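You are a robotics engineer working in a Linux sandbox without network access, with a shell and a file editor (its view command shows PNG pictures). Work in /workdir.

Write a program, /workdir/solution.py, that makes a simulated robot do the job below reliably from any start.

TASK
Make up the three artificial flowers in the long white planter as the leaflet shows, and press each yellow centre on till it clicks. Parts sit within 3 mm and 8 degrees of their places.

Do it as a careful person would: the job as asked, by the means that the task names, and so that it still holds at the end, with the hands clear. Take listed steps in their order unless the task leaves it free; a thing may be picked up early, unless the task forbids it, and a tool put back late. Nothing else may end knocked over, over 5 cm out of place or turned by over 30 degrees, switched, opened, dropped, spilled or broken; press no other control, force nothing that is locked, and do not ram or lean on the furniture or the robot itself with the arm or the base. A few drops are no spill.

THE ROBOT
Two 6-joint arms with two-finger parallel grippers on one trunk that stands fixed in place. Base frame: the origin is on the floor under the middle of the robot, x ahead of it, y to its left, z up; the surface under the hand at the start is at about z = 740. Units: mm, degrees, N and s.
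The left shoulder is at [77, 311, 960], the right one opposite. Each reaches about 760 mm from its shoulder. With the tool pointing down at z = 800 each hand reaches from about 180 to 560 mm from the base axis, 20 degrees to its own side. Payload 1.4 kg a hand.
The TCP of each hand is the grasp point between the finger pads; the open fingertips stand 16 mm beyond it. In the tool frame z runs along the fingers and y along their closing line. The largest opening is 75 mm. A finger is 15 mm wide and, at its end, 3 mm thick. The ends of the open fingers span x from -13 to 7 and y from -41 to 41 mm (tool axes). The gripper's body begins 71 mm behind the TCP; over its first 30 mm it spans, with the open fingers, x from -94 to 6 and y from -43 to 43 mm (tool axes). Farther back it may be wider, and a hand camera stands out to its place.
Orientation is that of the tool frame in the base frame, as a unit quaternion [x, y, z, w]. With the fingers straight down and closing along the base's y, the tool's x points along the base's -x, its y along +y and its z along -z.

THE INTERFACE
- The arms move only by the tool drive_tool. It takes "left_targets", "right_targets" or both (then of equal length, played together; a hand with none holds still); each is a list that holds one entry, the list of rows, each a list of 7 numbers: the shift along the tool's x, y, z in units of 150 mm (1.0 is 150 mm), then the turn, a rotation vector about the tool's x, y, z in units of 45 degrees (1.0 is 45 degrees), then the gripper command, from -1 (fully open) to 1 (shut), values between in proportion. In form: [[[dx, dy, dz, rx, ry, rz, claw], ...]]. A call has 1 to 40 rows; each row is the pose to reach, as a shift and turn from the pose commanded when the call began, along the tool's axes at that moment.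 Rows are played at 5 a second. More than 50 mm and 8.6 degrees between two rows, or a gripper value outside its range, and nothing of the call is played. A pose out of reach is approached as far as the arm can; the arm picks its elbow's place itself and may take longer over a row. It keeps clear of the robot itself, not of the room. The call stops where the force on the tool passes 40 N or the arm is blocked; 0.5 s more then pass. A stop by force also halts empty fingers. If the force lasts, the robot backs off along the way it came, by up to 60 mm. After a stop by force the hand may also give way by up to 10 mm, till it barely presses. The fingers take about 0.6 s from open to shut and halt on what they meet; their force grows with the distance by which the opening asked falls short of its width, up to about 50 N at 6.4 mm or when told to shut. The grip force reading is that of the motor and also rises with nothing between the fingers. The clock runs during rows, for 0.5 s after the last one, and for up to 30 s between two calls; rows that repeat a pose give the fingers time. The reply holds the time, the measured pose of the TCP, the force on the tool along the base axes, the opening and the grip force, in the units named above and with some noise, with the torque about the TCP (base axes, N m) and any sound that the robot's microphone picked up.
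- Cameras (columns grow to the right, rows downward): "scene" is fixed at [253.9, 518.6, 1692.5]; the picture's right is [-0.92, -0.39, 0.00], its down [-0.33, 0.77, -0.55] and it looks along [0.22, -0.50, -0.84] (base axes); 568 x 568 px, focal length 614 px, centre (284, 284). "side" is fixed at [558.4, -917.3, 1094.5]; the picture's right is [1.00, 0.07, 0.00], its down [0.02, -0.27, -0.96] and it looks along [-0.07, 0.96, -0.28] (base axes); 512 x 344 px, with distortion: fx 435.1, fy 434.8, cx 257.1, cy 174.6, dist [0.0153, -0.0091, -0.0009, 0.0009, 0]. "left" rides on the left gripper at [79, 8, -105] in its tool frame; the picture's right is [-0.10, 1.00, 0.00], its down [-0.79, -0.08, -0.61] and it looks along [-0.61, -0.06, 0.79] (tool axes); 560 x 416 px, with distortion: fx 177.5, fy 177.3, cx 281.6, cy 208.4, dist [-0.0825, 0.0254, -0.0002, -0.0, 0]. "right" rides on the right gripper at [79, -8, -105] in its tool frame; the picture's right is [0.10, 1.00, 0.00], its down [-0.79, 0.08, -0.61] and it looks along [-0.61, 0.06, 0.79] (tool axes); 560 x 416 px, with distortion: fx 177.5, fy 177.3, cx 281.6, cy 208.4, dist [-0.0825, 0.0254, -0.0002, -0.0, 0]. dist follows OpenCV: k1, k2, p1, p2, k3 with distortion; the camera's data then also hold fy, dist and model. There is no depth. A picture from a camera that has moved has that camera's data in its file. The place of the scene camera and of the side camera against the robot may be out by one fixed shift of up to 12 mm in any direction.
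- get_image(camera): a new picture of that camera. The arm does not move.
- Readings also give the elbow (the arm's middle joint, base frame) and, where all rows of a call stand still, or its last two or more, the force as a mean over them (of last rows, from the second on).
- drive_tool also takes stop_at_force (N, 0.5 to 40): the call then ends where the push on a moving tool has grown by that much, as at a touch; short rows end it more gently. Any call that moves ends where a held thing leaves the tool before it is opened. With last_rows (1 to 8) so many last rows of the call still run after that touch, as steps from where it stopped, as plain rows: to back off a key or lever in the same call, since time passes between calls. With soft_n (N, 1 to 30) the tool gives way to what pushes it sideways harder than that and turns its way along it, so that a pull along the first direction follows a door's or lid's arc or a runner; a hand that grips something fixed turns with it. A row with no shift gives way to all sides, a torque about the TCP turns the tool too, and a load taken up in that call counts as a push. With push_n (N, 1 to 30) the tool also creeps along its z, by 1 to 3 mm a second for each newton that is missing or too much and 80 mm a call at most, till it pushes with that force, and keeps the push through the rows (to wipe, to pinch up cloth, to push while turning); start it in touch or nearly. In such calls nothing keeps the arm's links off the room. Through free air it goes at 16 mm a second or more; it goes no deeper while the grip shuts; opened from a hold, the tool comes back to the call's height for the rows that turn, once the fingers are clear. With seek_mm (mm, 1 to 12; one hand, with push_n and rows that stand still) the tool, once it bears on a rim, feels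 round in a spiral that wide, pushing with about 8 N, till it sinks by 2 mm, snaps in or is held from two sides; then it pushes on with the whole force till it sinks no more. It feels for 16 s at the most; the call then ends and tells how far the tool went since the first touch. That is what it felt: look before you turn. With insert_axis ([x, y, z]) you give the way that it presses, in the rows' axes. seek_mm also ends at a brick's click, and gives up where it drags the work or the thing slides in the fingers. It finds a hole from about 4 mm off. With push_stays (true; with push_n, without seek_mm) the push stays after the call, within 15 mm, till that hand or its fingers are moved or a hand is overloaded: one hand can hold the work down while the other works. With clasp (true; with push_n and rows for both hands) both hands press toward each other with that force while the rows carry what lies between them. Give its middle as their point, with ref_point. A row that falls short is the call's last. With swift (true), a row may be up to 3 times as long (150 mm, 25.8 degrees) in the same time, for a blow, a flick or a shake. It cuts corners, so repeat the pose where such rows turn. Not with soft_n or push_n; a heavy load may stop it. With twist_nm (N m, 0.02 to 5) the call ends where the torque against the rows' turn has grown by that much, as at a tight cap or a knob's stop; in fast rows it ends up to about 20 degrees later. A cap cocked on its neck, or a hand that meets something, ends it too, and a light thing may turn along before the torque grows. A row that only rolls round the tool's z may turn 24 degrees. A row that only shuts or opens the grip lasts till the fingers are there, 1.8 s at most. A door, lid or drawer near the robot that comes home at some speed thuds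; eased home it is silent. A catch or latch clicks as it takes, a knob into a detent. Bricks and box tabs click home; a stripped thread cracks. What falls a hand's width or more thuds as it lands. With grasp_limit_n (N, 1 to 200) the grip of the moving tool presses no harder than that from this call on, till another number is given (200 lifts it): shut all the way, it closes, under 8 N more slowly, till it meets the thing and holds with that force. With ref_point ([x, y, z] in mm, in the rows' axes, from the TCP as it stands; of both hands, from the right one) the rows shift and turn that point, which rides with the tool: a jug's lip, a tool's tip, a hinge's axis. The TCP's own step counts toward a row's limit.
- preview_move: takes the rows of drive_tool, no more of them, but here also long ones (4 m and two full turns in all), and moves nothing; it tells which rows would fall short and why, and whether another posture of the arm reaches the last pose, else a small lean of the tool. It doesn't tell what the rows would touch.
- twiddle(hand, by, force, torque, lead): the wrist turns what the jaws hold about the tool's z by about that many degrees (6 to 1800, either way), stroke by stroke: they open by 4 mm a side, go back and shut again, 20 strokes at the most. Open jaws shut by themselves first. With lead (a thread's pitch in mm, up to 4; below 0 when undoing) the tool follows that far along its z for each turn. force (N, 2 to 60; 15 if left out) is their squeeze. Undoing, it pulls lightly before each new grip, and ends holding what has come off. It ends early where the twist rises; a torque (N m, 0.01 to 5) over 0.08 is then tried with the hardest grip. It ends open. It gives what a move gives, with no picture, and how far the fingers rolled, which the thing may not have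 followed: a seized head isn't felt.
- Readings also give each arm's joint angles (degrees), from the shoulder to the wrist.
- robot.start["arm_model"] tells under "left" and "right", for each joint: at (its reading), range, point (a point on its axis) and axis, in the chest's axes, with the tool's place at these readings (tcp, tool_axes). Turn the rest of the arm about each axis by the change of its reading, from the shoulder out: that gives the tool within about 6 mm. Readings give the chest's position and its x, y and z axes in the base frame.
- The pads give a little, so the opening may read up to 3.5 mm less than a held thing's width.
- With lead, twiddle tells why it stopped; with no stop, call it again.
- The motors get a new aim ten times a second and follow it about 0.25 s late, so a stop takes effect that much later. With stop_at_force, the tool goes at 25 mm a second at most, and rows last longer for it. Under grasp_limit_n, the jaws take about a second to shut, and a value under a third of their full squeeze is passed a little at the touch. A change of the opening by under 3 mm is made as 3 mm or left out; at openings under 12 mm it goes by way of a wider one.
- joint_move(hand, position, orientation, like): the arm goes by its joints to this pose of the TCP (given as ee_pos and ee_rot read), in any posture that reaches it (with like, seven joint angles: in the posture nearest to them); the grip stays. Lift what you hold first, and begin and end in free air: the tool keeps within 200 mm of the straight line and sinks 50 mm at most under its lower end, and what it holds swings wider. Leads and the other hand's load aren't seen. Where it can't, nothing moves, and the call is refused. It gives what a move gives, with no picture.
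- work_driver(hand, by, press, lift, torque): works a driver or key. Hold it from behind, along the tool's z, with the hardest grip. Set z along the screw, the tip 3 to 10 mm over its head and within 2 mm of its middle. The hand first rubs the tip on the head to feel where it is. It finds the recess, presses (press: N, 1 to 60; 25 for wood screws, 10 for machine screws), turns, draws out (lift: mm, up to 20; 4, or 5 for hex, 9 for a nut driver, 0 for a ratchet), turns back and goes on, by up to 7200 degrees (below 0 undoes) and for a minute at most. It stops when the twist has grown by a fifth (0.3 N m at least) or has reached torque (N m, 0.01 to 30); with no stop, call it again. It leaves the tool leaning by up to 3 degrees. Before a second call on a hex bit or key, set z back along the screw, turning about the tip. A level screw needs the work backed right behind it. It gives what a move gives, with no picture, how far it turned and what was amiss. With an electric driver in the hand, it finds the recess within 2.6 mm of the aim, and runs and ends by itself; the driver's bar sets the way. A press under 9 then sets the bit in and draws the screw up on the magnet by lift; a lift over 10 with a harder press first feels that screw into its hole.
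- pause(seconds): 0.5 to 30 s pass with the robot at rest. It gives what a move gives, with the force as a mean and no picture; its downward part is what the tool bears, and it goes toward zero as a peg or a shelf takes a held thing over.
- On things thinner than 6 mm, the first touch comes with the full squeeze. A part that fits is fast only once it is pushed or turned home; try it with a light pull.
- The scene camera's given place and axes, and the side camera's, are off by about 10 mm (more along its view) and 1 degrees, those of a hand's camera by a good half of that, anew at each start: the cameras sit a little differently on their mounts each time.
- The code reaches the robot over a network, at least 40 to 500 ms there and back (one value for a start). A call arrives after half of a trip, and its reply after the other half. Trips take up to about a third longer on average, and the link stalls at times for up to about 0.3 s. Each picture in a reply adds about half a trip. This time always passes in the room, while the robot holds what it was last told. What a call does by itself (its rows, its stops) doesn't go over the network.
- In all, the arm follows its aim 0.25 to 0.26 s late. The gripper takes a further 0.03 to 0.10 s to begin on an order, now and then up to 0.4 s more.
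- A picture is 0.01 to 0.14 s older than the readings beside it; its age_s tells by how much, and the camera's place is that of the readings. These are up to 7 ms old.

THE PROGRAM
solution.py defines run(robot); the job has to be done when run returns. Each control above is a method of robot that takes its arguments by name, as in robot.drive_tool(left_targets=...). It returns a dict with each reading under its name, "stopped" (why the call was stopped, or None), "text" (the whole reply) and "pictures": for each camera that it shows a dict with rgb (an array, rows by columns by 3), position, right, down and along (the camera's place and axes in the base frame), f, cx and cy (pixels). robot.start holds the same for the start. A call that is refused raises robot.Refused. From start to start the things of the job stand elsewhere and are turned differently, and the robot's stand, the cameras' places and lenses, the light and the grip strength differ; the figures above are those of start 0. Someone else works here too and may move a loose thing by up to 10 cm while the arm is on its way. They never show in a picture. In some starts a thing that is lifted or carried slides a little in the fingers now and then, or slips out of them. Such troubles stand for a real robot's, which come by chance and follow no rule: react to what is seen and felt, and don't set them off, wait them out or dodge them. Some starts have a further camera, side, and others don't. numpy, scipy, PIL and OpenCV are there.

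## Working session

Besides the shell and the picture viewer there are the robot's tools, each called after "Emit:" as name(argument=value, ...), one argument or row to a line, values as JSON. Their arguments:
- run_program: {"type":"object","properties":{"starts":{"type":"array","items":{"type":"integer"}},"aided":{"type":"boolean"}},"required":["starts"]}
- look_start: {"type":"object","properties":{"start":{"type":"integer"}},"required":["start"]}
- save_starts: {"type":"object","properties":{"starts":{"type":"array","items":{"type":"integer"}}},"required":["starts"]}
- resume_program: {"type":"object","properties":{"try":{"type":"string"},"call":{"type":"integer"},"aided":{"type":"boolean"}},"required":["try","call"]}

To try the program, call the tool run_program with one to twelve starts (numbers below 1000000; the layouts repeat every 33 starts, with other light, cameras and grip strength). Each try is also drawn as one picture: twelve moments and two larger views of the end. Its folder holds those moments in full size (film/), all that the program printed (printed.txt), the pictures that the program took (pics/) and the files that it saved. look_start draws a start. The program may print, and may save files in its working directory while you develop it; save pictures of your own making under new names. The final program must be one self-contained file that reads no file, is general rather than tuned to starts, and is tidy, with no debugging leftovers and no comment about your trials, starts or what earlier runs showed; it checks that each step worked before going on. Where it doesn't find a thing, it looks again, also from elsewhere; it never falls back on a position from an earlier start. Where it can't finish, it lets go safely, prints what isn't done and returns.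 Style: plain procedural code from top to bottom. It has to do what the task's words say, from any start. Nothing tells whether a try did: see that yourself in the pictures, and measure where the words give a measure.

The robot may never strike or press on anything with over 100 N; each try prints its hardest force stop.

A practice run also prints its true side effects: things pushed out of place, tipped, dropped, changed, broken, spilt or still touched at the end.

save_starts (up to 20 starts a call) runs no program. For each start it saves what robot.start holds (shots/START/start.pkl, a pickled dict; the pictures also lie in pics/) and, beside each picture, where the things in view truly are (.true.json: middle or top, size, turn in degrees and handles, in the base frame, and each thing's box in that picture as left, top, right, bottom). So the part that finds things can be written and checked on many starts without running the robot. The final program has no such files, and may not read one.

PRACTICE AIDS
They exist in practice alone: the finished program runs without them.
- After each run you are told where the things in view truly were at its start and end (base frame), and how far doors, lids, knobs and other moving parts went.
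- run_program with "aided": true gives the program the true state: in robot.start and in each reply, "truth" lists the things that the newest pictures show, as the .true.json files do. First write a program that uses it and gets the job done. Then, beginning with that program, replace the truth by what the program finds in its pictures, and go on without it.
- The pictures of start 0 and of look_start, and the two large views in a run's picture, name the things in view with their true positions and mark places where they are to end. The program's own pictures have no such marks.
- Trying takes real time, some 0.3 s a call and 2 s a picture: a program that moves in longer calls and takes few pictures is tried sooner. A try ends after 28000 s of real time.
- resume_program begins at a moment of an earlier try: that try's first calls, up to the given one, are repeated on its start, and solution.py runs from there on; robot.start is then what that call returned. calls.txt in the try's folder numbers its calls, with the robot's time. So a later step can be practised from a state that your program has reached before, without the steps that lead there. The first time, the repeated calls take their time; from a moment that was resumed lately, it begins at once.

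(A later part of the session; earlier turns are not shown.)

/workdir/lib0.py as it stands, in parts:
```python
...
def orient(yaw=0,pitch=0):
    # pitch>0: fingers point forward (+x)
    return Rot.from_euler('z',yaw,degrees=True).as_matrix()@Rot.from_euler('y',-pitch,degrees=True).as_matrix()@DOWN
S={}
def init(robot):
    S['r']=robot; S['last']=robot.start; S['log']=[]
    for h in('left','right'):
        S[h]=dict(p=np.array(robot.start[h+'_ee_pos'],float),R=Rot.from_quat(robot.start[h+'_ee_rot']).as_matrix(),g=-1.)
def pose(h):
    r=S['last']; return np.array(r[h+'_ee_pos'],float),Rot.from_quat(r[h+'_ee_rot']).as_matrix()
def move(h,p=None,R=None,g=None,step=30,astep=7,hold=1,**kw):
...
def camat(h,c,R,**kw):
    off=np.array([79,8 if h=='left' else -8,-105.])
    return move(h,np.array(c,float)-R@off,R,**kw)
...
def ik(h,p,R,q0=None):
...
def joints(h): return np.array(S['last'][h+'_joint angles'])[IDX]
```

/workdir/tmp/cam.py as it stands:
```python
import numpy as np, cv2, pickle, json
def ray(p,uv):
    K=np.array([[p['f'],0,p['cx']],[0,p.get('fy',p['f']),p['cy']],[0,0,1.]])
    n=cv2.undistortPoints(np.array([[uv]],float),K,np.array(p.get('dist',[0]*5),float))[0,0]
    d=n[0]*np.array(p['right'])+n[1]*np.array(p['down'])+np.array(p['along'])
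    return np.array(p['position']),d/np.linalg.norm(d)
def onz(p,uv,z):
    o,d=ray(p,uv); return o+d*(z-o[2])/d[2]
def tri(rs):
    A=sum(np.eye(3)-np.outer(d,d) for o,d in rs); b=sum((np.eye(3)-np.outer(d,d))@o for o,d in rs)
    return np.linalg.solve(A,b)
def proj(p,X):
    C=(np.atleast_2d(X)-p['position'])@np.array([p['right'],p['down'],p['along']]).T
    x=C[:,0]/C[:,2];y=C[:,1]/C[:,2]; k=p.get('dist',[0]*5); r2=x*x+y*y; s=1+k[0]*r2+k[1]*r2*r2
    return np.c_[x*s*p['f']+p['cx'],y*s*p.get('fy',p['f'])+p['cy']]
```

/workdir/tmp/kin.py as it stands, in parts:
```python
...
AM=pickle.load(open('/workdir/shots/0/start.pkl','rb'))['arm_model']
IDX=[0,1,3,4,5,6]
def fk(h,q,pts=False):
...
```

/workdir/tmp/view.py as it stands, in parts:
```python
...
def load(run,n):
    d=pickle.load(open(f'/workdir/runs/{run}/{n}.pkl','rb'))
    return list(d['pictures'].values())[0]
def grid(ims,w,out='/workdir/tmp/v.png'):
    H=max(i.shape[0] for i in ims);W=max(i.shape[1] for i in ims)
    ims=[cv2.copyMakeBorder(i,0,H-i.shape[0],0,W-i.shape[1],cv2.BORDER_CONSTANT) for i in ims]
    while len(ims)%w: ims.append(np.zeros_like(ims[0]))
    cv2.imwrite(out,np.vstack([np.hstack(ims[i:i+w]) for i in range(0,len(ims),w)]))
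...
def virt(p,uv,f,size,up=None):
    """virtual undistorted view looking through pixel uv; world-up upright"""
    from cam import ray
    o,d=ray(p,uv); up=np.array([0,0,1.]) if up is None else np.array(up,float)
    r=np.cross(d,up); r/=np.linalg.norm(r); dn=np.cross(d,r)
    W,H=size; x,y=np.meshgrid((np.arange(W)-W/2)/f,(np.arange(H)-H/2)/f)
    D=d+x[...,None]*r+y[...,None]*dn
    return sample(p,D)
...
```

Emit:
run_program(
  starts=[0],
  aided=true,
)

```text
start 0: the program ran to its end; ended at 631 s after 641 calls; force stops 0; side effects: none; picture: runs/006_start0/film.png
truly, at the start (base frame, mm): flower planter middle [531.0, -54.0, 770.0], turned -84.0 degrees; flower stem middle [647.0, 336.0, 819.0], turned 60.0 degrees; leaf collar middle [587.0, 371.0, 772.0], turned -30.0 degrees; large petal ring middle [570.0, -323.0, 756.0], turned 93.0 degrees; small petal ring middle [489.0, -398.0, 757.0], turned 93.0 degrees; flower stem middle [612.0, 275.0, 819.0], turned 60.0 degrees; leaf collar middle [551.0, 310.0, 772.0], turned -30.0 degrees; large petal ring middle [574.0, -393.0, 756.0], turned 93.0 degrees; small petal ring middle [482.0, -258.0, 757.0], turned 93.0 degrees; flower stem middle [576.0, 215.0, 819.0], turned 60.0 degrees; leaf collar middle [516.0, 250.0, 772.0], turned -30.0 degrees; large petal ring middle [567.0, -253.0, 756.0], turned 93.0 degrees; small petal ring middle [485.0, -328.0, 757.0], turned 93.0 degrees; flower centre middle [528.0, 405.0, 770.0], turned 60.0 degrees; flower centre middle [493.0, 345.0, 770.0], turned 60.0 degrees; flower centre middle [457.0, 285.0, 770.0], turned 60.0 degrees
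truly, at the end (base frame, mm): flower planter middle [531.0, -54.0, 770.0], turned -84.0 degrees; flower stem middle [647.0, 336.0, 819.0], turned 60.0 degrees; leaf collar middle [587.0, 371.0, 772.0], turned -30.0 degrees; large petal ring middle [570.0, -323.0, 756.0], turned 93.0 degrees; small petal ring middle [489.0, -398.0, 757.0], turned 93.0 degrees; flower stem middle [612.0, 275.0, 819.0], turned 60.0 degrees; leaf collar middle [551.0, 310.0, 772.0], turned -30.0 degrees; large petal ring middle [574.0, -393.0, 756.0], turned 93.0 degrees; small petal ring middle [482.0, -258.0, 757.0], turned 93.0 degrees; flower stem middle [576.0, 215.0, 819.0], turned 60.0 degrees; leaf collar middle [516.0, 250.0, 772.0], turned -30.0 degrees; large petal ring middle [567.0, -253.0, 756.0], turned 93.0 degrees; small petal ring middle [485.0, -328.0, 757.0], turned 93.0 degrees; flower centre middle [528.0, 405.0, 770.0], turned 60.0 degrees; flower centre middle [493.0, 345.0, 770.0], turned 60.0 degrees; flower centre middle [457.0, 285.0, 770.0], turned 60.0 degrees
right cmd [530. -20. 930.] err [-6.4 -5.7 -0.5] [-0.   1.1  0.5] F [-6.5, -6.4, -0.5] w 75.0 None [] t 4.4
ramp 0 1.3 0.1 0.2 0.1 0.7 0.7 1.3 0.4 1.8 0.1 0.4 0.8 0.4 0.2 1.5 0.3 1.2 0.4 0.1 1.6 0.1 1.5 0.4 0.1 0.1 1.6 0.2 1.7 0.2 0.2
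pulse 0 1 -1 -0.1 -0.1 -0.1 -0.4 -0.1 -0.2 -0.2 0.4 -0.1 -0.5 0.4 -0.9
pulse 0 1 1 -0.1 0.4 0.3 0.7 0.4 0.7 0.5 0.4 1.2 2.0 0.7 0.7
pulse 0 2 -1 -0.3 -0.2 -0.5 -0.2 0.5 -0.2 -0.2 -1.1 -1.6 -2.3 -2.8 -4.0
pulse 0 2 1 -0.3 0.0 0.8 1.1 1.6 1.7 0.9 2.9 1.9 3.8 5.5 5.2
ramp 1 0.5 -0.0 -0.0 0.1 0.5 1.1 0.2 0.1 5.7 -0.1 -0.0 0.1 0.0 0.1 0.1 0.0 0.5 0.2 2.8 1.5 0.1 -0.0 0.0 -0.0 0.1 0.2 0.6 0.4 0.1 0.7
pulse 1 1 -1 -0.3 -0.1 -0.1 0.0 -0.1 0.1 -0.3 -0.2 -0.1 -0.2 -0.1 -0.2
pulse 1 1 1 -0.0 0.1 0.0 0.1 -0.0 -0.0 0.6 0.6 0.9 0.3 0.3 2.9
pulse 1 2 -1 -0.1 -0.1 -0.1 -0.1 -0.2 -0.1 -0.0 -0.3 -0.1 -0.1 -0.6 -0.3
pulse 1 2 1 0.1 -0.0 4.6 3.2 4.3 4.0 3.1 2.0 6.9 7.7 6.5 11.2
ramp 2 -0.1 0.1 0.2 1.7 0.3 0.0 0.2 0.6 -0.0 -0.2 0.0 0.1 0.1 0.1 1.3 0.2 0.1 0.2 0.1 0.4 0.0 -0.0 0.2 0.2 2.2 1.2 1.1 0.1 0.1 0.2
pulse 2 1 -1 -7.3 -2.7 -3.9 -2.8 -4.4 -6.9 -7.1 -7.2 -8.9 -6.9 -10.1 -15.0
pulse 2 1 1 -1.7 -1.4 0.0 -1.3 -0.1 0.0 -2.1 0.2 -0.4 -0.3 0.0 0.0
pulse 2 2 -1 -9.3 -12.4 -8.6 -10.1 -10.5 -12.2 -7.9 -13.0 -3.6 -11.7 -11.6 -0.1
pulse 2 2 1 1.7 -5.4 0.2 5.0 -5.4 -13.9 -8.7 -10.0 -9.0 -8.9 2.8 9.3
ramp 3 -0.4 -0.1 0.0 -0.2 -0.1 -0.5 -0.2 -0.1 -0.1 0.1 -0.1 -0.1 0.0 -0.1 0.0 0.5 -0.0 -0.1 -0.2 0.0 0.0 -0.1 0.0 2.8 0.0 -0.1 -0.1 -0.1 0.0 0.0
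pulse 3 1 -1 -1.2 -2.5 -2.5 -3.1 -2.9 -2.7 -1.8 -2.4 -2.7 -2.9 -3.3 -3.0
pulse 3 1 1 -0.5 -0.4 -0.2 -1.0 -0.6 -0.8 -0.4 -0.8 -0.2 -0.2 -0.3 -0.2
pulse 3 2 -1 -3.2 -3.3 -3.6 -3.0 -5.3 -4.9 -5.2 -4.8 -7.3 -6.7 -6.6 -6.4
pulse 3 2 1 -0.8 -0.2 -0.3 -0.3 -0.2 -0.3 -0.5 -0.3 -0.3 -0.2 -0.6 -0.8
ramp 4 0.9 1.1 -0.0 -0.0 0.0 0.2 0.2 0.0 -0.3 0.4 1.0 0.1 0.0 0.1 -0.1 0.6 0.1 -0.3 0.5 -0.0 0.5 0.2 0.3 0.0 0.2 0.0 0.0 0.0 0.6 0.4
pulse 4 1 -1 -0.4 -0.5 -0.4 -0.0 -0.1 -0.3 0.3 -0.5 -0.1 -0.2 -0.2 -0.2
pulse 4 1 1 -0.1 0.2 0.4 1.1 0.5 0.6 1.4 0.6 1.6 1.3 1.3 1.7
pulse 4 2 -1 -0.2 -0.4 -0.2 -1.1 -0.5 -0.8 -0.5 -0.5 -1.1 -0.1 -1.2 -0.3
pulse 4 2 1 -0.2 1.2 1.2 0.5 2.0 1.9 2.2 2.1 1.5 2.5 2.2 1.3
```

```bash
cd /workdir/tmp; cat >> cam.py <<'E'
from scipy.optimize import least_squares
from scipy.spatial.transform import Rotation as Rot
def moved(p,x):
    q=dict(p); Q=Rot.from_rotvec(x[3:6]).as_matrix(); q['position']=p['position']+x[:3]
    for k in('right','down','along'): q[k]=Q@p[k]
    return q
def pnp(p,X,U):
    s=least_squares(lambda x:(proj(moved(p,x),X)-U).ravel(),np.zeros(6),x_scale=[1,1,1,.01,.01,.01])
    return moved(p,s.x),s
def rz(a): return Rot.from_euler('z',a,degrees=True).as_matrix()
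E
cat > an3.py <<'E'
import pickle
from cam import *
from kin import fk,IDX,AM
np.set_printoptions(linewidth=200,suppress=True,precision=2)
L=pickle.load(open('../runs/005_start0/L.pkl','rb'))
p=[d for d in L if 'pic' in d][0]['pic']
U=lambda l:np.array([559.25,415.25])-np.array(l,float)/2
Rp=rz(-84);c=np.array([531,-54,0])
X=np.array([[-107,-37,801],[-107,37,801],[107,37,801],[107,-37,801]])@Rp.T+c
q,s=pnp(p,X,U([(298,524),(399,491),(691,627),(667,765)])); print(s.x[:3],np.degrees(s.x[3:]),s.fun)
def ony(uv,y):
    o,d=ray(q,uv); o=Rp.T@(o-c); d=Rp.T@d; return o+d*(y-o[1])/d[1]
for uv in U([(390,531),(477,582),(598,648)]): print(ony(uv,0))
for uv in U([(394,503),(671,637)]): print(Rp.T@(onz(q,uv,795)-c))
print(Rp.T@(onz(q,U([313,610]),740)-c))
print('board',[ (rz(60).T@(onz(q,uv,762)-[612,275,0])) for uv in U([(86,482),(365,478),(370,424)])])
# torque versus command error
for j in range(6):
    E=[];T=[]
    for d in L:
        qq=np.array(d['st']['right_joint angles'])[IDX]; a,_,P,A=fk('right',qq,True)
        t=A[j]@(np.cross((a-P[j])/1000,d['st']['right_ft_force'])+d['st']['right_moment'])
        E.append(d['q'][j]-qq[j]);T.append(t)
    k=np.polyfit(E,T,1); print(j,k,'zero at',-k[1]/k[0],'sd deg',np.std(T-np.polyval(k,E))/abs(k[0]))
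E
python3 an3.py; python3 - <<'E'
from view import *
R='004_start0'
A=virt(load(R,'b3'),(559-240,415-375),1400,(300,600))
B=virt(load(R,'b2'),(559-250,415-365),1400,(300,600))
C=virt(load(R,'b4'),(559-122,415-230),500,(300,600))
D=virt(load(R,'b1'),(559-265,415-370),900,(400,600))
E=virt(load(R,'b4'),(559-172,415-365),900,(400,600))
F=virt(load(R,'a6'),(559-200,415-275),1200,(850,400))
G=virt(load(R,'a5'),(559-298,415-345),500,(850,400))
cv2.imwrite('v.png',np.vstack([np.hstack([A,B,C,D,E]),np.hstack([F,G])]))
E
```

```text
[-8.53 -8.09  7.8 ] [-6.88 -1.5   2.31] [ 0.29 -0.09 -0.42  0.08  0.08 -0.06 -0.02  0.06]
[-71.28   0.   797.39]
[ -1.2    0.   796.52]
[ 69.8    0.   796.17]
[-103.03   29.03  795.  ]
[ 99.15  31.15 795.  ]
[-101.17  -29.83  740.  ]
board [array([-107.35,  159.14,  762.  ]), array([-102.04,  -37.78,  762.  ]), array([108.43, -41.14, 762.  ])]
0 [-0.98  0.06] zero at 0.06073268247760848 sd deg 0.2729701723862587
1 [-0.51  0.13] zero at 0.2553635500719374 sd deg 1.2807650842305445
2 [-1.65 -0.2 ] zero at -0.12322028512649329 sd deg 0.34716629764126
3 [-0.34  0.38] zero at 1.1023107441165423 sd deg 1.8890779524770624
4 [-0.02 -0.01] zero at -0.4400730130621825 sd deg 5.620841546324025
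5 [-0.13 -0.01] zero at -0.0425691318559193 sd deg 0.32520915842777115
```

View /workdir/tmp/v.png

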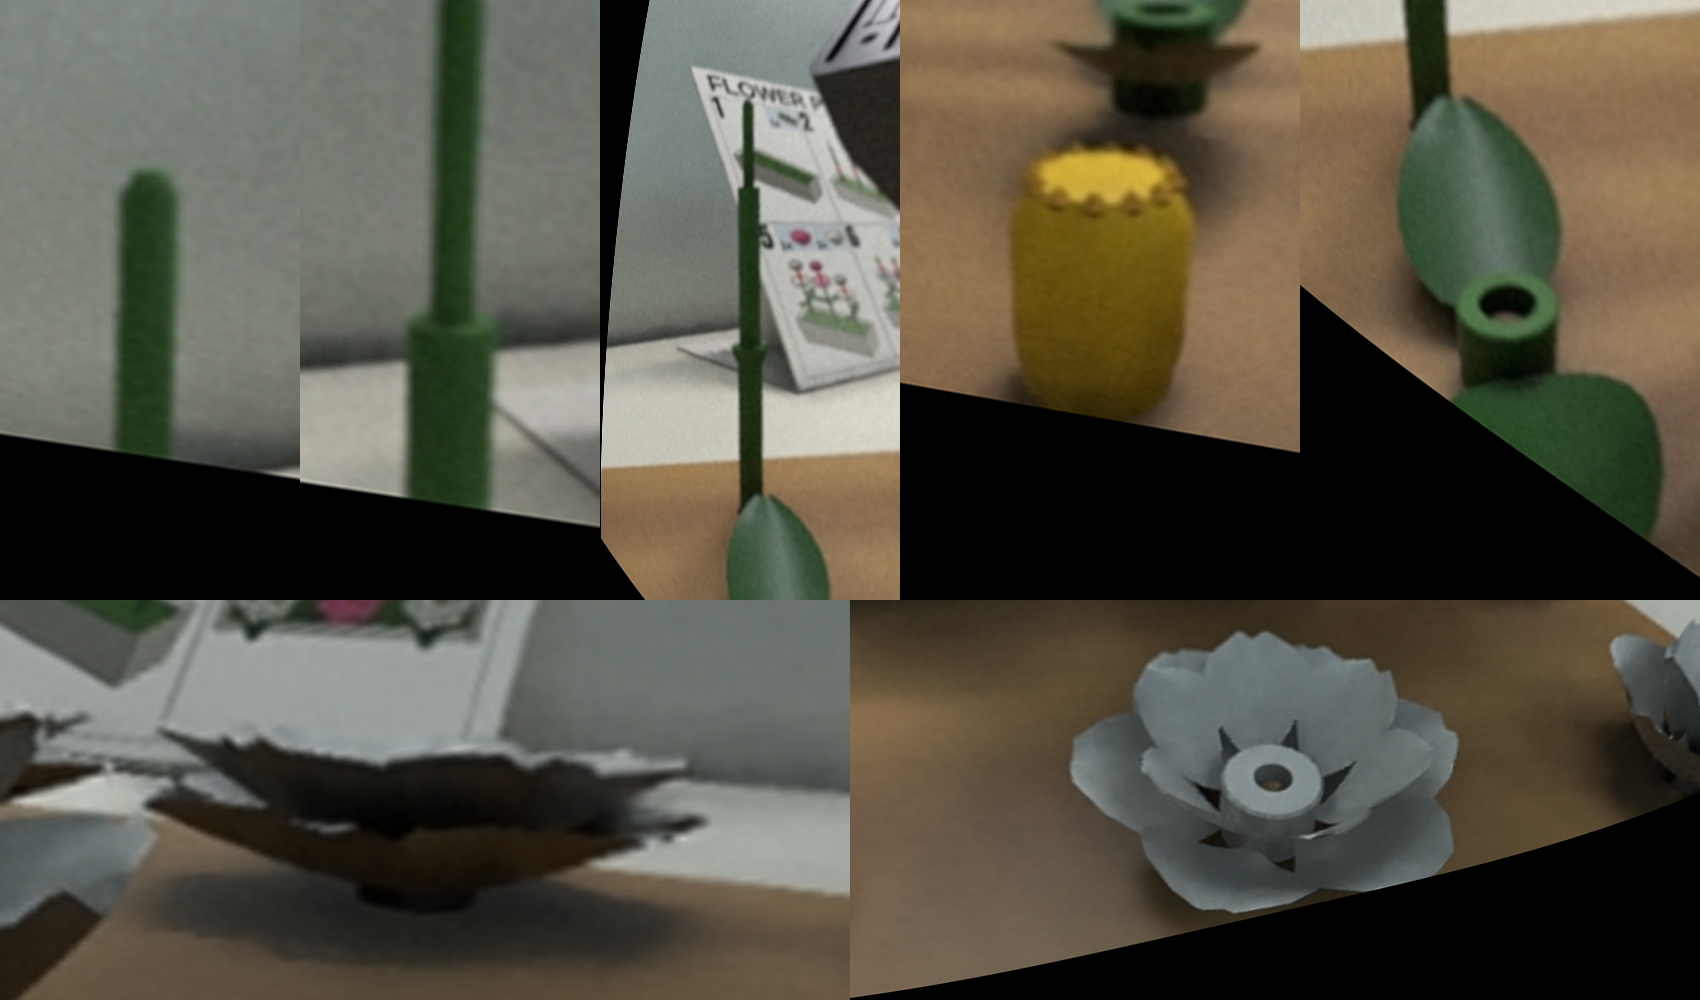

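```bash
cd /workdir/tmp; cat > an4.py <<'E'
import pickle
from cam import *
from kin import fk,IDX,AM
np.set_printoptions(linewidth=200,suppress=True,precision=2)
L=pickle.load(open('../runs/005_start0/L.pkl','rb'))
for j in range(6):
    E=[];T=[]
    for d in L:
        if d['j']!=j: continue
        qq=np.array(d['st']['right_joint angles'])[IDX]; a,_,P,A=fk('right',qq,True)
        t=A[j]@(np.cross((a-P[j])/1000,d['st']['right_ft_force'])+d['st']['right_moment'])
        E.append(d['q'][j]-qq[j]);T.append(t)
    print(j,' '.join('%.1f:%.2f'%x for x in zip(E,T)))
for d in L[26:42:2]: print(d['st']['right_ft_force'],d['st']['right_moment'],d['st']['t'])
E
python3 an4.py; ls -la --time-style=full-iso ../runs/*/solution.py ../runs/*/film.png ../solution.py
```

```text
0 0.6:-0.56 0.6:-0.68 0.7:-0.44 0.4:-0.28 0.6:-0.58 0.6:-0.41 0.2:-0.48 -0.1:0.29 -0.5:0.15 -0.4:0.63 -0.4:0.76 -0.4:0.19 -0.5:0.74 -0.3:0.72 -0.4:0.38 -0.4:0.14 -0.3:0.44 -0.4:0.54 -0.0:-0.08 0.3:-0.50 0.5:-0.33 0.4:-0.68 0.4:-0.50 0.4:0.13
1 1.3:-0.71 1.7:-0.04 1.5:-0.07 1.5:0.16 1.5:0.06 1.3:0.31 0.8:0.36 0.4:0.92 -0.1:0.89 -0.6:0.48 -1.0:1.39 -1.5:1.08 -1.5:1.09 -1.6:0.74 -1.6:1.24 -1.7:0.95 -1.7:1.14 -1.5:0.79 -1.0:0.54 -0.6:0.82 -0.1:0.55 0.4:0.33 0.8:-0.11 1.3:-0.09
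2 -0.1:0.27 0.4:-0.02 0.7:-1.13 0.3:-0.90 0.5:-0.99 0.6:-1.07 0.1:-0.65 -0.4:0.49 -0.8:0.91 -1.3:2.00 -1.5:1.54 -1.4:2.54 -1.5:2.82 -1.6:3.02 -1.4:2.79 -1.5:2.58 -1.5:2.69 -1.4:2.39 -0.9:0.90 -0.4:0.41 0.1:-0.55 0.6:-1.07 0.5:-1.22 0.8:-1.74
3 0.4:-0.48 0.9:-0.63 1.1:-0.19 1.6:-0.39 1.5:-0.43 1.3:-0.31 0.8:-0.38 0.3:0.44 -0.1:0.42 -0.6:0.39 -0.9:0.05 -0.4:-0.52 -0.3:-0.60 -0.8:0.54 -1.2:0.40 -0.9:0.20 -0.5:-0.15 -0.8:0.19 -0.3:-0.05 0.2:-0.04 0.7:-0.08 1.2:0.19 1.1:0.16 1.2:0.11
4 0.8:-0.06 1.1:-0.14 1.0:-0.01 1.0:-0.05 0.9:-0.05 0.9:-0.05 0.4:0.02 -0.1:-0.06 -0.5:-0.03 -0.9:0.27 -1.2:0.08 -1.1:0.14 -1.0:0.07 -1.0:0.18 -1.4:0.06 -0.9:0.13 -1.2:0.17 -1.1:0.06 -0.7:-0.03 -0.2:0.16 0.2:-0.16 0.6:-0.00 0.9:-0.07 0.9:0.08
5 0.7:-0.05 0.9:-0.14 0.6:-0.15 1.1:-0.11 0.9:-0.10 0.7:-0.05 0.2:0.05 -0.3:-0.04 -0.7:0.05 -0.6:0.07 -1.0:0.13 -0.9:0.07 -0.7:0.11 -0.5:0.11 -1.0:0.10 -0.9:-0.03 -0.7:0.06 -0.6:0.08 -0.1:-0.02 0.3:0.03 0.8:-0.09 0.6:-0.10 1.1:-0.08 0.8:-0.08
[-6.0, -1.9, 1.0] [0.0, 0.01, 0.08] 35.3
[-5.3, -2.7, 0.9] [-0.01, 0.06, 0.09] 37.6
[-5.8, -3.2, 0.3] [0.0, -0.02, 0.1] 39.9
[-2.8, -2.3, -1.2] [-0.05, 0.01, 0.11] 42.2
[1.3, -0.3, -2.9] [-0.01, 0.06, 0.07] 44.6
[5.0, 1.9, -2.9] [-0.03, 0.05, 0.06] 46.9
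[4.5, 1.1, -3.1] [-0.02, 0.01, 0.06] 49.2
[2.9, 1.1, -2.6] [0.01, 0.05, 0.06] 51.5
-rw-r--r-- 1 agent agent  858816 1970-01-01 00:00:00.000000000 +0000 ../runs/003_start0/film.png
-rw-r--r-- 1 agent agent    2394 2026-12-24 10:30:04.167613557 +0000 ../runs/003_start0/solution.py
-rw-r--r-- 1 agent agent  896873 1970-01-01 00:00:00.000000000 +0000 ../runs/004_start0/film.png
-rw-r--r-- 1 agent agent    3135 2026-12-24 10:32:50.679565036 +0000 ../runs/004_start0/solution.py
-rw-r--r-- 1 agent agent  990457 1970-01-01 00:00:00.000000000 +0000 ../runs/005_start0/film.png
-rw-r--r-- 1 agent agent    3748 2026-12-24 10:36:33.758731049 +0000 ../runs/005_start0/solution.py
-rw-r--r-- 1 agent agent 1037330 1970-01-01 00:00:00.000000000 +0000 ../runs/006_start0/film.png
-rw-r--r-- 1 agent agent    4007 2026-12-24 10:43:27.375568592 +0000 ../runs/006_start0/solution.py
-rw-r--r-- 1 agent agent    4007 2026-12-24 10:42:53.754234817 +0000 ../solution.py
```

```bash
cd /workdir; cat >> lib0.py <<'E'
def qm(h): return ik(h,*pose(h),joints(h))
def jrows(h,Q,**kw):
    a=S[h]; out=[]
    for q in Q:
        p,R=fk(h,q)
        out.append([float(x) for x in [*(a['R'].T@(p-a['p'])/150),*(np.degrees(Rot.from_matrix(a['R'].T@R).as_rotvec())/45),a['g']]])
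    S['last']=S['r'].drive_tool(**{h+'_targets':[out]},**kw); a.update(p=p,R=R)
E
cat lib0.py > solution.py; cat >> solution.py <<'E'
def run(robot):
    np.set_printoptions(linewidth=200,suppress=True,precision=2)
    init(robot); h='right'
    move(h,[530,-20,930],orient(25,45))
    S['v']=0
    q0=ik(h,S[h]['p'],S[h]['R'])
    sg=np.array([1,1,-1,1,1,1.])
    def band(tag):
        out=[]
        for s in(1,-1):
            jrows(h,[q0+s*sg*k for k in (1,2,3,4,4,4,4,3.5,3,2.5,2,1.5,1,.5,0,0)]); out.append((qm(h)-q0))
        print(tag,'mid',(out[0]+out[1])/2,'half',(out[0]-out[1])/2*sg)
    band('start'); band('again'); band('again')
    for k in range(40): jrows(h,[q0])
    band('40 null')
    for k in range(40): jrows(h,[q0+np.array([0,1,0,0,0,0])]); jrows(h,[q0])
    band('40 back and forth')
    for k in range(40): jrows(h,[q0+np.array([0,0,1.5,0,0,0]),q0])
    band('40 pulses')
    for k in range(40): jrows(h,[q0+np.array([0,0,0.03*k,0,0,0])])
    band('40 tiny')
    rng=np.random.default_rng(0)
    for k in range(40): jrows(h,[q0+rng.normal(size=6)*.1])
    band('40 random')
    for k in range(40): jrows(h,[q0+rng.normal(size=6)*1])
    band('40 random big')
    for k in range(3):
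        S['last']=robot.pause(seconds=30)
    band('pause')
E
```

```text
(no output)
```

Emit:
run_program(
  starts=[0,1],
  aided=true,
)

```text
start 0: the program ran to its end; ended at 421 s after 304 calls; force stops 0; side effects: none; picture: runs/007_start0/film.png
truly, at the start (base frame, mm): flower planter middle [531.0, -54.0, 770.0], turned -84.0 degrees; flower stem middle [647.0, 336.0, 819.0], turned 60.0 degrees; leaf collar middle [587.0, 371.0, 772.0], turned -30.0 degrees; large petal ring middle [570.0, -323.0, 756.0], turned 93.0 degrees; small petal ring middle [489.0, -398.0, 757.0], turned 93.0 degrees; flower stem middle [612.0, 275.0, 819.0], turned 60.0 degrees; leaf collar middle [551.0, 310.0, 772.0], turned -30.0 degrees; large petal ring middle [574.0, -393.0, 756.0], turned 93.0 degrees; small petal ring middle [482.0, -258.0, 757.0], turned 93.0 degrees; flower stem middle [576.0, 215.0, 819.0], turned 60.0 degrees; leaf collar middle [516.0, 250.0, 772.0], turned -30.0 degrees; large petal ring middle [567.0, -253.0, 756.0], turned 93.0 degrees; small petal ring middle [485.0, -328.0, 757.0], turned 93.0 degrees; flower centre middle [528.0, 405.0, 770.0], turned 60.0 degrees; flower centre middle [493.0, 345.0, 770.0], turned 60.0 degrees; flower centre middle [457.0, 285.0, 770.0], turned 60.0 degrees
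truly, at the end (base frame, mm): flower planter middle [531.0, -54.0, 770.0], turned -84.0 degrees; flower stem middle [647.0, 336.0, 819.0], turned 60.0 degrees; leaf collar middle [587.0, 371.0, 772.0], turned -30.0 degrees; large petal ring middle [570.0, -323.0, 756.0], turned 93.0 degrees; small petal ring middle [489.0, -398.0, 757.0], turned 93.0 degrees; flower stem middle [612.0, 275.0, 819.0], turned 60.0 degrees; leaf collar middle [551.0, 310.0, 772.0], turned -30.0 degrees; large petal ring middle [574.0, -393.0, 756.0], turned 93.0 degrees; small petal ring middle [482.0, -258.0, 757.0], turned 93.0 degrees; flower stem middle [576.0, 215.0, 819.0], turned 60.0 degrees; leaf collar middle [516.0, 250.0, 772.0], turned -30.0 degrees; large petal ring middle [567.0, -253.0, 756.0], turned 93.0 degrees; small petal ring middle [485.0, -328.0, 757.0], turned 93.0 degrees; flower centre middle [528.0, 405.0, 770.0], turned 60.0 degrees; flower centre middle [493.0, 345.0, 770.0], turned 60.0 degrees; flower centre middle [457.0, 285.0, 770.0], turned 60.0 degrees
right cmd [530. -20. 930.] err [-6.6 -5.7 -0.9] [-0.1  1.2  0.5] F [-6.5, -6.2, -0.7] w 75.0 None [] t 4.5
start mid [ 0.02  0.36  0.11 -0.01  0.    0.02] half [0.46 1.68 1.   0.87 1.09 0.79]
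again mid [-0.08  0.35  0.17  0.13 -0.1  -0.14] half [0.35 1.75 1.34 1.3  0.93 0.78]
again mid [-0.01  0.21  0.37 -0.13  0.12  0.14] half [0.44 1.65 0.84 0.65 1.02 0.73]
40 null mid [ 0.06  0.12  0.52 -0.31  0.13 -0.01] half [0.37 1.54 0.92 0.92 0.87 0.8 ]
40 back and forth mid [ 0.15  0.5  -0.04 -0.08  0.19  0.12] half [0.43 1.76 1.05 1.18 0.9  0.82]
40 pulses mid [ 0.1   0.62 -0.28  0.07  0.    0.03] half [0.41 1.5  0.78 0.83 0.87 0.78]
40 tiny mid [ 0.11  0.09  0.06  0.34 -0.05  0.13] half [0.47 1.5  0.83 0.89 0.98 0.85]
40 random mid [ 0.17  0.27 -0.08  0.37  0.19  0.23] half [0.37 1.86 1.32 1.24 0.75 0.75]
40 random big mid [ 0.14  0.15 -0.13  0.31  0.05  0.04] half [0.35 1.62 1.17 1.1  0.67 0.67]
pause mid [ 0.16  0.39 -0.26  0.52  0.08  0.21] half [0.44 1.89 1.42 1.22 0.95 0.92]

start 1: the program ran to its end; ended at 426 s after 304 calls; force stops 0; side effects: none; picture: runs/007_start1/film.png
truly, at the start (base frame, mm): flower planter middle [546.0, -64.0, 770.0], turned -92.0 degrees; flower stem middle [611.0, 405.0, 819.0], turned 99.0 degrees; leaf collar middle [541.0, 394.0, 772.0], turned 9.0 degrees; large petal ring middle [585.0, -323.0, 756.0], turned 87.0 degrees; small petal ring middle [495.0, -389.0, 757.0], turned 87.0 degrees; flower stem middle [621.0, 335.0, 819.0], turned 99.0 degrees; leaf collar middle [552.0, 324.0, 772.0], turned 9.0 degrees; large petal ring middle [580.0, -393.0, 756.0], turned 87.0 degrees; small petal ring middle [504.0, -249.0, 757.0], turned 87.0 degrees; flower stem middle [632.0, 266.0, 819.0], turned 99.0 degrees; leaf collar middle [563.0, 255.0, 772.0], turned 9.0 degrees; large petal ring middle [589.0, -253.0, 756.0], turned 87.0 degrees; small petal ring middle [500.0, -319.0,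 757.0], turned 87.0 degrees; flower centre middle [474.0, 383.0, 770.0], turned 99.0 degrees; flower centre middle [485.0, 314.0, 770.0], turned 99.0 degrees; flower centre middle [496.0, 245.0, 770.0], turned 99.0 degrees
truly, at the end (base frame, mm): flower planter middle [546.0, -64.0, 770.0], turned -92.0 degrees; flower stem middle [611.0, 405.0, 819.0], turned 99.0 degrees; leaf collar middle [541.0, 394.0, 772.0], turned 9.0 degrees; large petal ring middle [585.0, -323.0, 756.0], turned 87.0 degrees; small petal ring middle [495.0, -389.0, 757.0], turned 87.0 degrees; flower stem middle [621.0, 335.0, 819.0], turned 99.0 degrees; leaf collar middle [552.0, 324.0, 772.0], turned 9.0 degrees; large petal ring middle [580.0, -393.0, 756.0], turned 87.0 degrees; small petal ring middle [504.0, -249.0, 757.0], turned 87.0 degrees; flower stem middle [632.0, 266.0, 819.0], turned 99.0 degrees; leaf collar middle [563.0, 255.0, 772.0], turned 9.0 degrees; large petal ring middle [589.0, -253.0, 756.0], turned 87.0 degrees; small petal ring middle [500.0, -319.0, 757.0], turned 87.0 degrees; flower centre middle [474.0, 383.0, 770.0], turned 99.0 degrees; flower centre middle [485.0, 314.0, 770.0], turned 99.0 degrees; flower centre middle [496.0, 245.0, 770.0], turned 99.0 degrees
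right cmd [530. -20. 930.] err [-6.6 -4.8  0.8] [-0.4  0.9  0.6] F [-8.1, -6.1, -2.0] w 75.0 None [] t 4.5
start mid [-0.04  0.35  0.14  0.13 -0.02  0.  ] half [0.59 1.86 1.61 1.37 0.96 0.87]
again mid [-0.09  0.21  0.46 -0.28 -0.15 -0.16] half [0.51 1.64 1.   0.88 0.82 0.83]
again mid [-0.02  0.25  0.43 -0.22 -0.06  0.07] half [0.54 1.82 1.37 1.11 0.84 0.91]
40 null mid [-0.01  0.49 -0.1   0.25  0.06 -0.14] half [0.51 1.6  1.04 0.89 0.83 0.82]
40 back and forth mid [0.11 0.54 0.11 0.01 0.21 0.12] half [0.54 1.59 1.08 0.92 0.86 0.88]
40 pulses mid [ 0.09  0.44  0.08 -0.16  0.08  0.05] half [0.52 1.78 1.34 1.16 0.86 0.84]
40 tiny mid [ 0.12  0.34 -0.22  0.45  0.06  0.13] half [0.53 1.76 1.28 1.09 1.02 0.9 ]
40 random mid [ 0.15  0.32 -0.08  0.35  0.06  0.13] half [0.44 1.67 1.02 0.79 0.72 0.78]
40 random big mid [ 0.19  0.25 -0.03  0.28  0.16  0.25] half [0.5  1.72 1.   0.87 0.79 0.71]
pause mid [0.13 0.25 0.02 0.18 0.07 0.21] half [0.51 1.75 1.19 1.02 0.8  0.85]
```

```bash
cd /workdir; cat lib0.py > solution.py; cat >> solution.py <<'E'
def run(robot):
    init(robot); S['v']=0; D={}
    T=robot.start['truth']
    def mean(n): return np.mean([t['centre'] for t in T if t['name']==n],0)
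    def shot(h,n):
        D[h[0]+n]=dict(pic=robot.get_image(camera=h)['pictures'][h],st={k:v for k,v in S['last'].items() if k not in('pictures','truth')})
    pl=mean('flower planter')
    for h,s,b in(('left',1,mean('leaf collar')),('right',-1,(mean('large petal ring')+mean('small petal ring'))/2)):
        move(h,[400,s*330,980],orient(0,20)); shot(h,'survey0')
        for g in(0,0.6,1):
            move(h,g=g,hold=4); shot(h,'g%.1f'%g)
        move(h,g=-1,hold=4)
        move(h,[400,s*230,980],orient(-s*25,20)); shot(h,'survey1')
        camat(h,[b[0]-170,b[1],970],orient(0,20)); shot(h,'b0')
        camat(h,[b[0]-170,b[1]-s*60,930],orient(s*15,35)); shot(h,'b1')
        camat(h,[b[0]-170,b[1]+s*60,930],orient(-s*15,45)); shot(h,'b2')
        camat(h,[b[0]-190,b[1],850],orient(0,50)); shot(h,'b3')
        camat(h,[b[0]-190,b[1],950],orient(0,50))
        for k,(a,r,z,p) in enumerate(((30,220,970,30),(45,190,930,50),(10,170,930,45),(30,140,900,55),(50,200,860,58))):
            a*=-s; camat(h,[pl[0]-r*np.cos(np.radians(a)),pl[1]-r*np.sin(np.radians(a)),z],orient(a,p)); shot(h,'p%d'%k)
        move(h,[400,s*330,980],orient(0,20))
    move('left',[480,0,950],orient(0,50),g=0.6)
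    camat('right',[400,-230,950],orient(50,60)); shot('right','other0')
    camat('right',[440,-200,930],orient(50,60)); shot('right','other1')
    move('left',g=-1,hold=4); shot('right','other2')
    pickle.dump(dict(D=D,start={k:v for k,v in robot.start.items() if k!='pictures'}),open('D.pkl','wb'))
E
```

```text
(no output)
```

Emit:
run_program(
  starts=[0,2,8,14,31],
  aided=true,
)

```text
start 0: the program ran to its end; ended at 82 s after 69 calls; force stops 0; side effects: none; picture: runs/008_start0/film.png
truly, at the start (base frame, mm): flower planter middle [531.0, -54.0, 770.0], turned -84.0 degrees; flower stem middle [647.0, 336.0, 819.0], turned 60.0 degrees; leaf collar middle [587.0, 371.0, 772.0], turned -30.0 degrees; large petal ring middle [570.0, -323.0, 756.0], turned 93.0 degrees; small petal ring middle [489.0, -398.0, 757.0], turned 93.0 degrees; flower stem middle [612.0, 275.0, 819.0], turned 60.0 degrees; leaf collar middle [551.0, 310.0, 772.0], turned -30.0 degrees; large petal ring middle [574.0, -393.0, 756.0], turned 93.0 degrees; small petal ring middle [482.0, -258.0, 757.0], turned 93.0 degrees; flower stem middle [576.0, 215.0, 819.0], turned 60.0 degrees; leaf collar middle [516.0, 250.0, 772.0], turned -30.0 degrees; large petal ring middle [567.0, -253.0, 756.0], turned 93.0 degrees; small petal ring middle [485.0, -328.0, 757.0], turned 93.0 degrees; flower centre middle [528.0, 405.0, 770.0], turned 60.0 degrees; flower centre middle [493.0, 345.0, 770.0], turned 60.0 degrees; flower centre middle [457.0, 285.0, 770.0], turned 60.0 degrees
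truly, at the end (base frame, mm): flower planter middle [531.0, -54.0, 770.0], turned -84.0 degrees; flower stem middle [647.0, 336.0, 819.0], turned 60.0 degrees; leaf collar middle [587.0, 371.0, 772.0], turned -30.0 degrees; large petal ring middle [570.0, -323.0, 756.0], turned 93.0 degrees; small petal ring middle [489.0, -398.0, 757.0], turned 93.0 degrees; flower stem middle [612.0, 275.0, 819.0], turned 60.0 degrees; leaf collar middle [551.0, 310.0, 772.0], turned -30.0 degrees; large petal ring middle [574.0, -393.0, 756.0], turned 93.0 degrees; small petal ring middle [482.0, -258.0, 757.0], turned 93.0 degrees; flower stem middle [576.0, 215.0, 819.0], turned 60.0 degrees; leaf collar middle [516.0, 250.0, 772.0], turned -30.0 degrees; large petal ring middle [567.0, -253.0, 756.0], turned 93.0 degrees; small petal ring middle [485.0, -328.0, 757.0], turned 93.0 degrees; flower centre middle [528.0, 405.0, 770.0], turned 60.0 degrees; flower centre middle [493.0, 345.0, 770.0], turned 60.0 degrees; flower centre middle [457.0, 285.0, 770.0], turned 60.0 degrees

start 2: the program ran to its end; ended at 86 s after 69 calls; force stops 0; side effects: none; picture: runs/008_start2/film.png
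truly, at the start (base frame, mm): flower planter middle [533.0, -47.0, 770.0], turned -100.0 degrees; flower stem middle [608.0, 382.0, 819.0], turned 113.0 degrees; leaf collar middle [543.0, 354.0, 772.0], turned 23.0 degrees; large petal ring middle [549.0, -321.0, 756.0], turned 96.0 degrees; small petal ring middle [472.0, -400.0, 757.0], turned 96.0 degrees; flower stem middle [635.0, 317.0, 819.0], turned 113.0 degrees; leaf collar middle [570.0, 290.0, 772.0], turned 23.0 degrees; large petal ring middle [556.0, -391.0, 756.0], turned 96.0 degrees; small petal ring middle [458.0, -261.0, 757.0], turned 96.0 degrees; flower stem middle [662.0, 252.0, 819.0], turned 113.0 degrees; leaf collar middle [597.0, 225.0, 772.0], turned 23.0 degrees; large petal ring middle [542.0, -251.0, 756.0], turned 96.0 degrees; small petal ring middle [465.0, -330.0, 757.0], turned 96.0 degrees; flower centre middle [480.0, 328.0, 770.0], turned 113.0 degrees; flower centre middle [508.0, 263.0, 770.0], turned 113.0 degrees; flower centre middle [535.0, 199.0, 770.0], turned 113.0 degrees
truly, at the end (base frame, mm): flower planter middle [533.0, -47.0, 770.0], turned -100.0 degrees; flower stem middle [608.0, 382.0, 819.0], turned 113.0 degrees; leaf collar middle [543.0, 354.0, 772.0], turned 23.0 degrees; large petal ring middle [549.0, -321.0, 756.0], turned 96.0 degrees; small petal ring middle [472.0, -400.0, 757.0], turned 96.0 degrees; flower stem middle [635.0, 317.0, 819.0], turned 113.0 degrees; leaf collar middle [570.0, 290.0, 772.0], turned 23.0 degrees; large petal ring middle [556.0, -391.0, 756.0], turned 96.0 degrees; small petal ring middle [458.0, -261.0, 757.0], turned 96.0 degrees; flower stem middle [662.0, 252.0, 819.0], turned 113.0 degrees; leaf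 collar middle [597.0, 225.0, 772.0], turned 23.0 degrees; large petal ring middle [542.0, -251.0, 756.0], turned 96.0 degrees; small petal ring middle [465.0, -330.0, 757.0], turned 96.0 degrees; flower centre middle [480.0, 328.0, 770.0], turned 113.0 degrees; flower centre middle [508.0, 263.0, 770.0], turned 113.0 degrees; flower centre middle [535.0, 199.0, 770.0], turned 113.0 degrees

start 8: the program ran to its end; ended at 85 s after 69 calls; force stops 0; side effects: none; picture: runs/008_start8/film.png
truly, at the start (base frame, mm): flower planter middle [554.0, -67.0, 770.0], turned -87.0 degrees; flower stem middle [662.0, 363.0, 819.0], turned 69.0 degrees; leaf collar middle [597.0, 388.0, 772.0], turned -21.0 degrees; large petal ring middle [560.0, -324.0, 756.0], turned 94.0 degrees; small petal ring middle [480.0, -401.0, 757.0], turned 94.0 degrees; flower stem middle [637.0, 297.0, 819.0], turned 69.0 degrees; leaf collar middle [572.0, 323.0, 772.0], turned -21.0 degrees; large petal ring middle [565.0, -394.0, 756.0], turned 94.0 degrees; small petal ring middle [470.0, -261.0, 757.0], turned 94.0 degrees; flower stem middle [612.0, 232.0, 819.0], turned 69.0 degrees; leaf collar middle [546.0, 257.0, 772.0], turned -21.0 degrees; large petal ring middle [554.0, -254.0, 756.0], turned 94.0 degrees; small petal ring middle [475.0, -331.0, 757.0], turned 94.0 degrees; flower centre middle [534.0, 413.0, 770.0], turned 69.0 degrees; flower centre middle [508.0, 347.0, 770.0], turned 69.0 degrees; flower centre middle [483.0, 282.0, 770.0], turned 69.0 degrees
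truly, at the end (base frame, mm): flower planter middle [554.0, -67.0, 770.0], turned -87.0 degrees; flower stem middle [662.0, 363.0, 819.0], turned 69.0 degrees; leaf collar middle [597.0, 388.0, 772.0], turned -21.0 degrees; large petal ring middle [560.0, -324.0, 756.0], turned 94.0 degrees; small petal ring middle [480.0, -401.0, 757.0], turned 94.0 degrees; flower stem middle [637.0, 297.0, 819.0], turned 69.0 degrees; leaf collar middle [572.0, 323.0, 772.0], turned -21.0 degrees; large petal ring middle [565.0, -394.0, 756.0], turned 94.0 degrees; small petal ring middle [470.0, -261.0, 757.0], turned 94.0 degrees; flower stem middle [612.0, 232.0, 819.0], turned 69.0 degrees; leaf collar middle [546.0, 257.0, 772.0], turned -21.0 degrees; large petal ring middle [554.0, -254.0, 756.0], turned 94.0 degrees; small petal ring middle [475.0, -331.0, 757.0], turned 94.0 degrees; flower centre middle [534.0, 413.0, 770.0], turned 69.0 degrees; flower centre middle [508.0, 347.0, 770.0], turned 69.0 degrees; flower centre middle [483.0, 282.0, 770.0], turned 69.0 degrees

start 14: the program ran to its end; ended at 80 s after 69 calls; force stops 0; side effects: none; picture: runs/008_start14/film.png
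truly, at the start (base frame, mm): flower planter middle [544.0, -54.0, 770.0], turned -91.0 degrees; flower stem middle [661.0, 371.0, 819.0], turned 80.0 degrees; leaf collar middle [592.0, 383.0, 772.0], turned -10.0 degrees; large petal ring middle [557.0, -324.0, 756.0], turned 111.0 degrees; small petal ring middle [503.0, -421.0, 757.0], turned 111.0 degrees; flower stem middle [649.0, 302.0, 819.0], turned 80.0 degrees; leaf collar middle [580.0, 314.0, 772.0], turned -10.0 degrees; large petal ring middle [582.0, -389.0, 756.0], turned 111.0 degrees; small petal ring middle [453.0, -290.0, 757.0], turned 111.0 degrees; flower stem middle [636.0, 233.0, 819.0], turned 80.0 degrees; leaf collar middle [567.0, 245.0, 772.0], turned -10.0 degrees; large petal ring middle [532.0, -259.0, 756.0], turned 111.0 degrees; small petal ring middle [478.0, -355.0, 757.0], turned 111.0 degrees; flower centre middle [525.0, 395.0, 770.0], turned 80.0 degrees; flower centre middle [513.0, 326.0, 770.0], turned 80.0 degrees; flower centre middle [501.0, 258.0, 770.0], turned 80.0 degrees
truly, at the end (base frame, mm): flower planter middle [544.0, -54.0, 770.0], turned -91.0 degrees; flower stem middle [661.0, 371.0, 819.0], turned 80.0 degrees; leaf collar middle [592.0, 383.0, 772.0], turned -10.0 degrees; large petal ring middle [557.0, -324.0, 756.0], turned 111.0 degrees; small petal ring middle [503.0, -421.0, 757.0], turned 111.0 degrees; flower stem middle [649.0, 302.0, 819.0], turned 80.0 degrees; leaf collar middle [580.0, 314.0, 772.0], turned -10.0 degrees; large petal ring middle [582.0, -389.0, 756.0], turned 111.0 degrees; small petal ring middle [453.0, -290.0, 757.0], turned 111.0 degrees; flower stem middle [636.0, 233.0, 819.0], turned 80.0 degrees; leaf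 collar middle [567.0, 245.0, 772.0], turned -10.0 degrees; large petal ring middle [532.0, -259.0, 756.0], turned 111.0 degrees; small petal ring middle [478.0, -355.0, 757.0], turned 111.0 degrees; flower centre middle [525.0, 395.0, 770.0], turned 80.0 degrees; flower centre middle [513.0, 326.0, 770.0], turned 80.0 degrees; flower centre middle [501.0, 258.0, 770.0], turned 80.0 degrees

start 31: the program ran to its end; ended at 80 s after 69 calls; force stops 0; side effects: none; picture: runs/008_start31/film.png
truly, at the start (base frame, mm): flower planter middle [555.0, -40.0, 770.0], turned -110.0 degrees; flower stem middle [620.0, 396.0, 819.0], turned 97.0 degrees; leaf collar middle [551.0, 387.0, 772.0], turned 7.0 degrees; large petal ring middle [562.0, -325.0, 756.0], turned 96.0 degrees; small petal ring middle [485.0, -404.0, 757.0], turned 96.0 degrees; flower stem middle [629.0, 326.0, 819.0], turned 97.0 degrees; leaf collar middle [559.0, 318.0, 772.0], turned 7.0 degrees; large petal ring middle [569.0, -394.0, 756.0], turned 96.0 degrees; small petal ring middle [470.0, -265.0, 757.0], turned 96.0 degrees; flower stem middle [637.0, 257.0, 819.0], turned 97.0 degrees; leaf collar middle [568.0, 248.0, 772.0], turned 7.0 degrees; large petal ring middle [554.0, -255.0, 756.0], turned 96.0 degrees; small petal ring middle [477.0, -335.0, 757.0], turned 96.0 degrees; flower centre middle [483.0, 379.0, 770.0], turned 97.0 degrees; flower centre middle [492.0, 310.0, 770.0], turned 97.0 degrees; flower centre middle [500.0, 240.0, 770.0], turned 97.0 degrees
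truly, at the end (base frame, mm): flower planter middle [555.0, -40.0, 770.0], turned -110.0 degrees; flower stem middle [620.0, 396.0, 819.0], turned 97.0 degrees; leaf collar middle [551.0, 387.0, 772.0], turned 7.0 degrees; large petal ring middle [562.0, -325.0, 756.0], turned 96.0 degrees; small petal ring middle [485.0, -404.0, 757.0], turned 96.0 degrees; flower stem middle [629.0, 326.0, 819.0], turned 97.0 degrees; leaf collar middle [559.0, 318.0, 772.0], turned 7.0 degrees; large petal ring middle [569.0, -394.0, 756.0], turned 96.0 degrees; small petal ring middle [470.0, -265.0, 757.0], turned 96.0 degrees; flower stem middle [637.0, 257.0, 819.0], turned 97.0 degrees; leaf collar middle [568.0, 248.0, 772.0], turned 7.0 degrees; large petal ring middle [554.0, -255.0, 756.0], turned 96.0 degrees; small petal ring middle [477.0, -335.0, 757.0], turned 96.0 degrees; flower centre middle [483.0, 379.0, 770.0], turned 97.0 degrees; flower centre middle [492.0, 310.0, 770.0], turned 97.0 degrees; flower centre middle [500.0, 240.0, 770.0], turned 97.0 degrees
```

```bash
cd /workdir/tmp; python3 - <<'E'
from view import *
D=pickle.load(open('../runs/008_start2/D.pkl','rb'))['D']
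grid([D[n]['pic']['rgb'][::-1,::-1,::-1] for n in 'lsurvey0 lsurvey1 lb0 lg0.6 lp3 rsurvey1 rb0 rother1 rother2'.split()],3)
E
```

```text
(no output)
```

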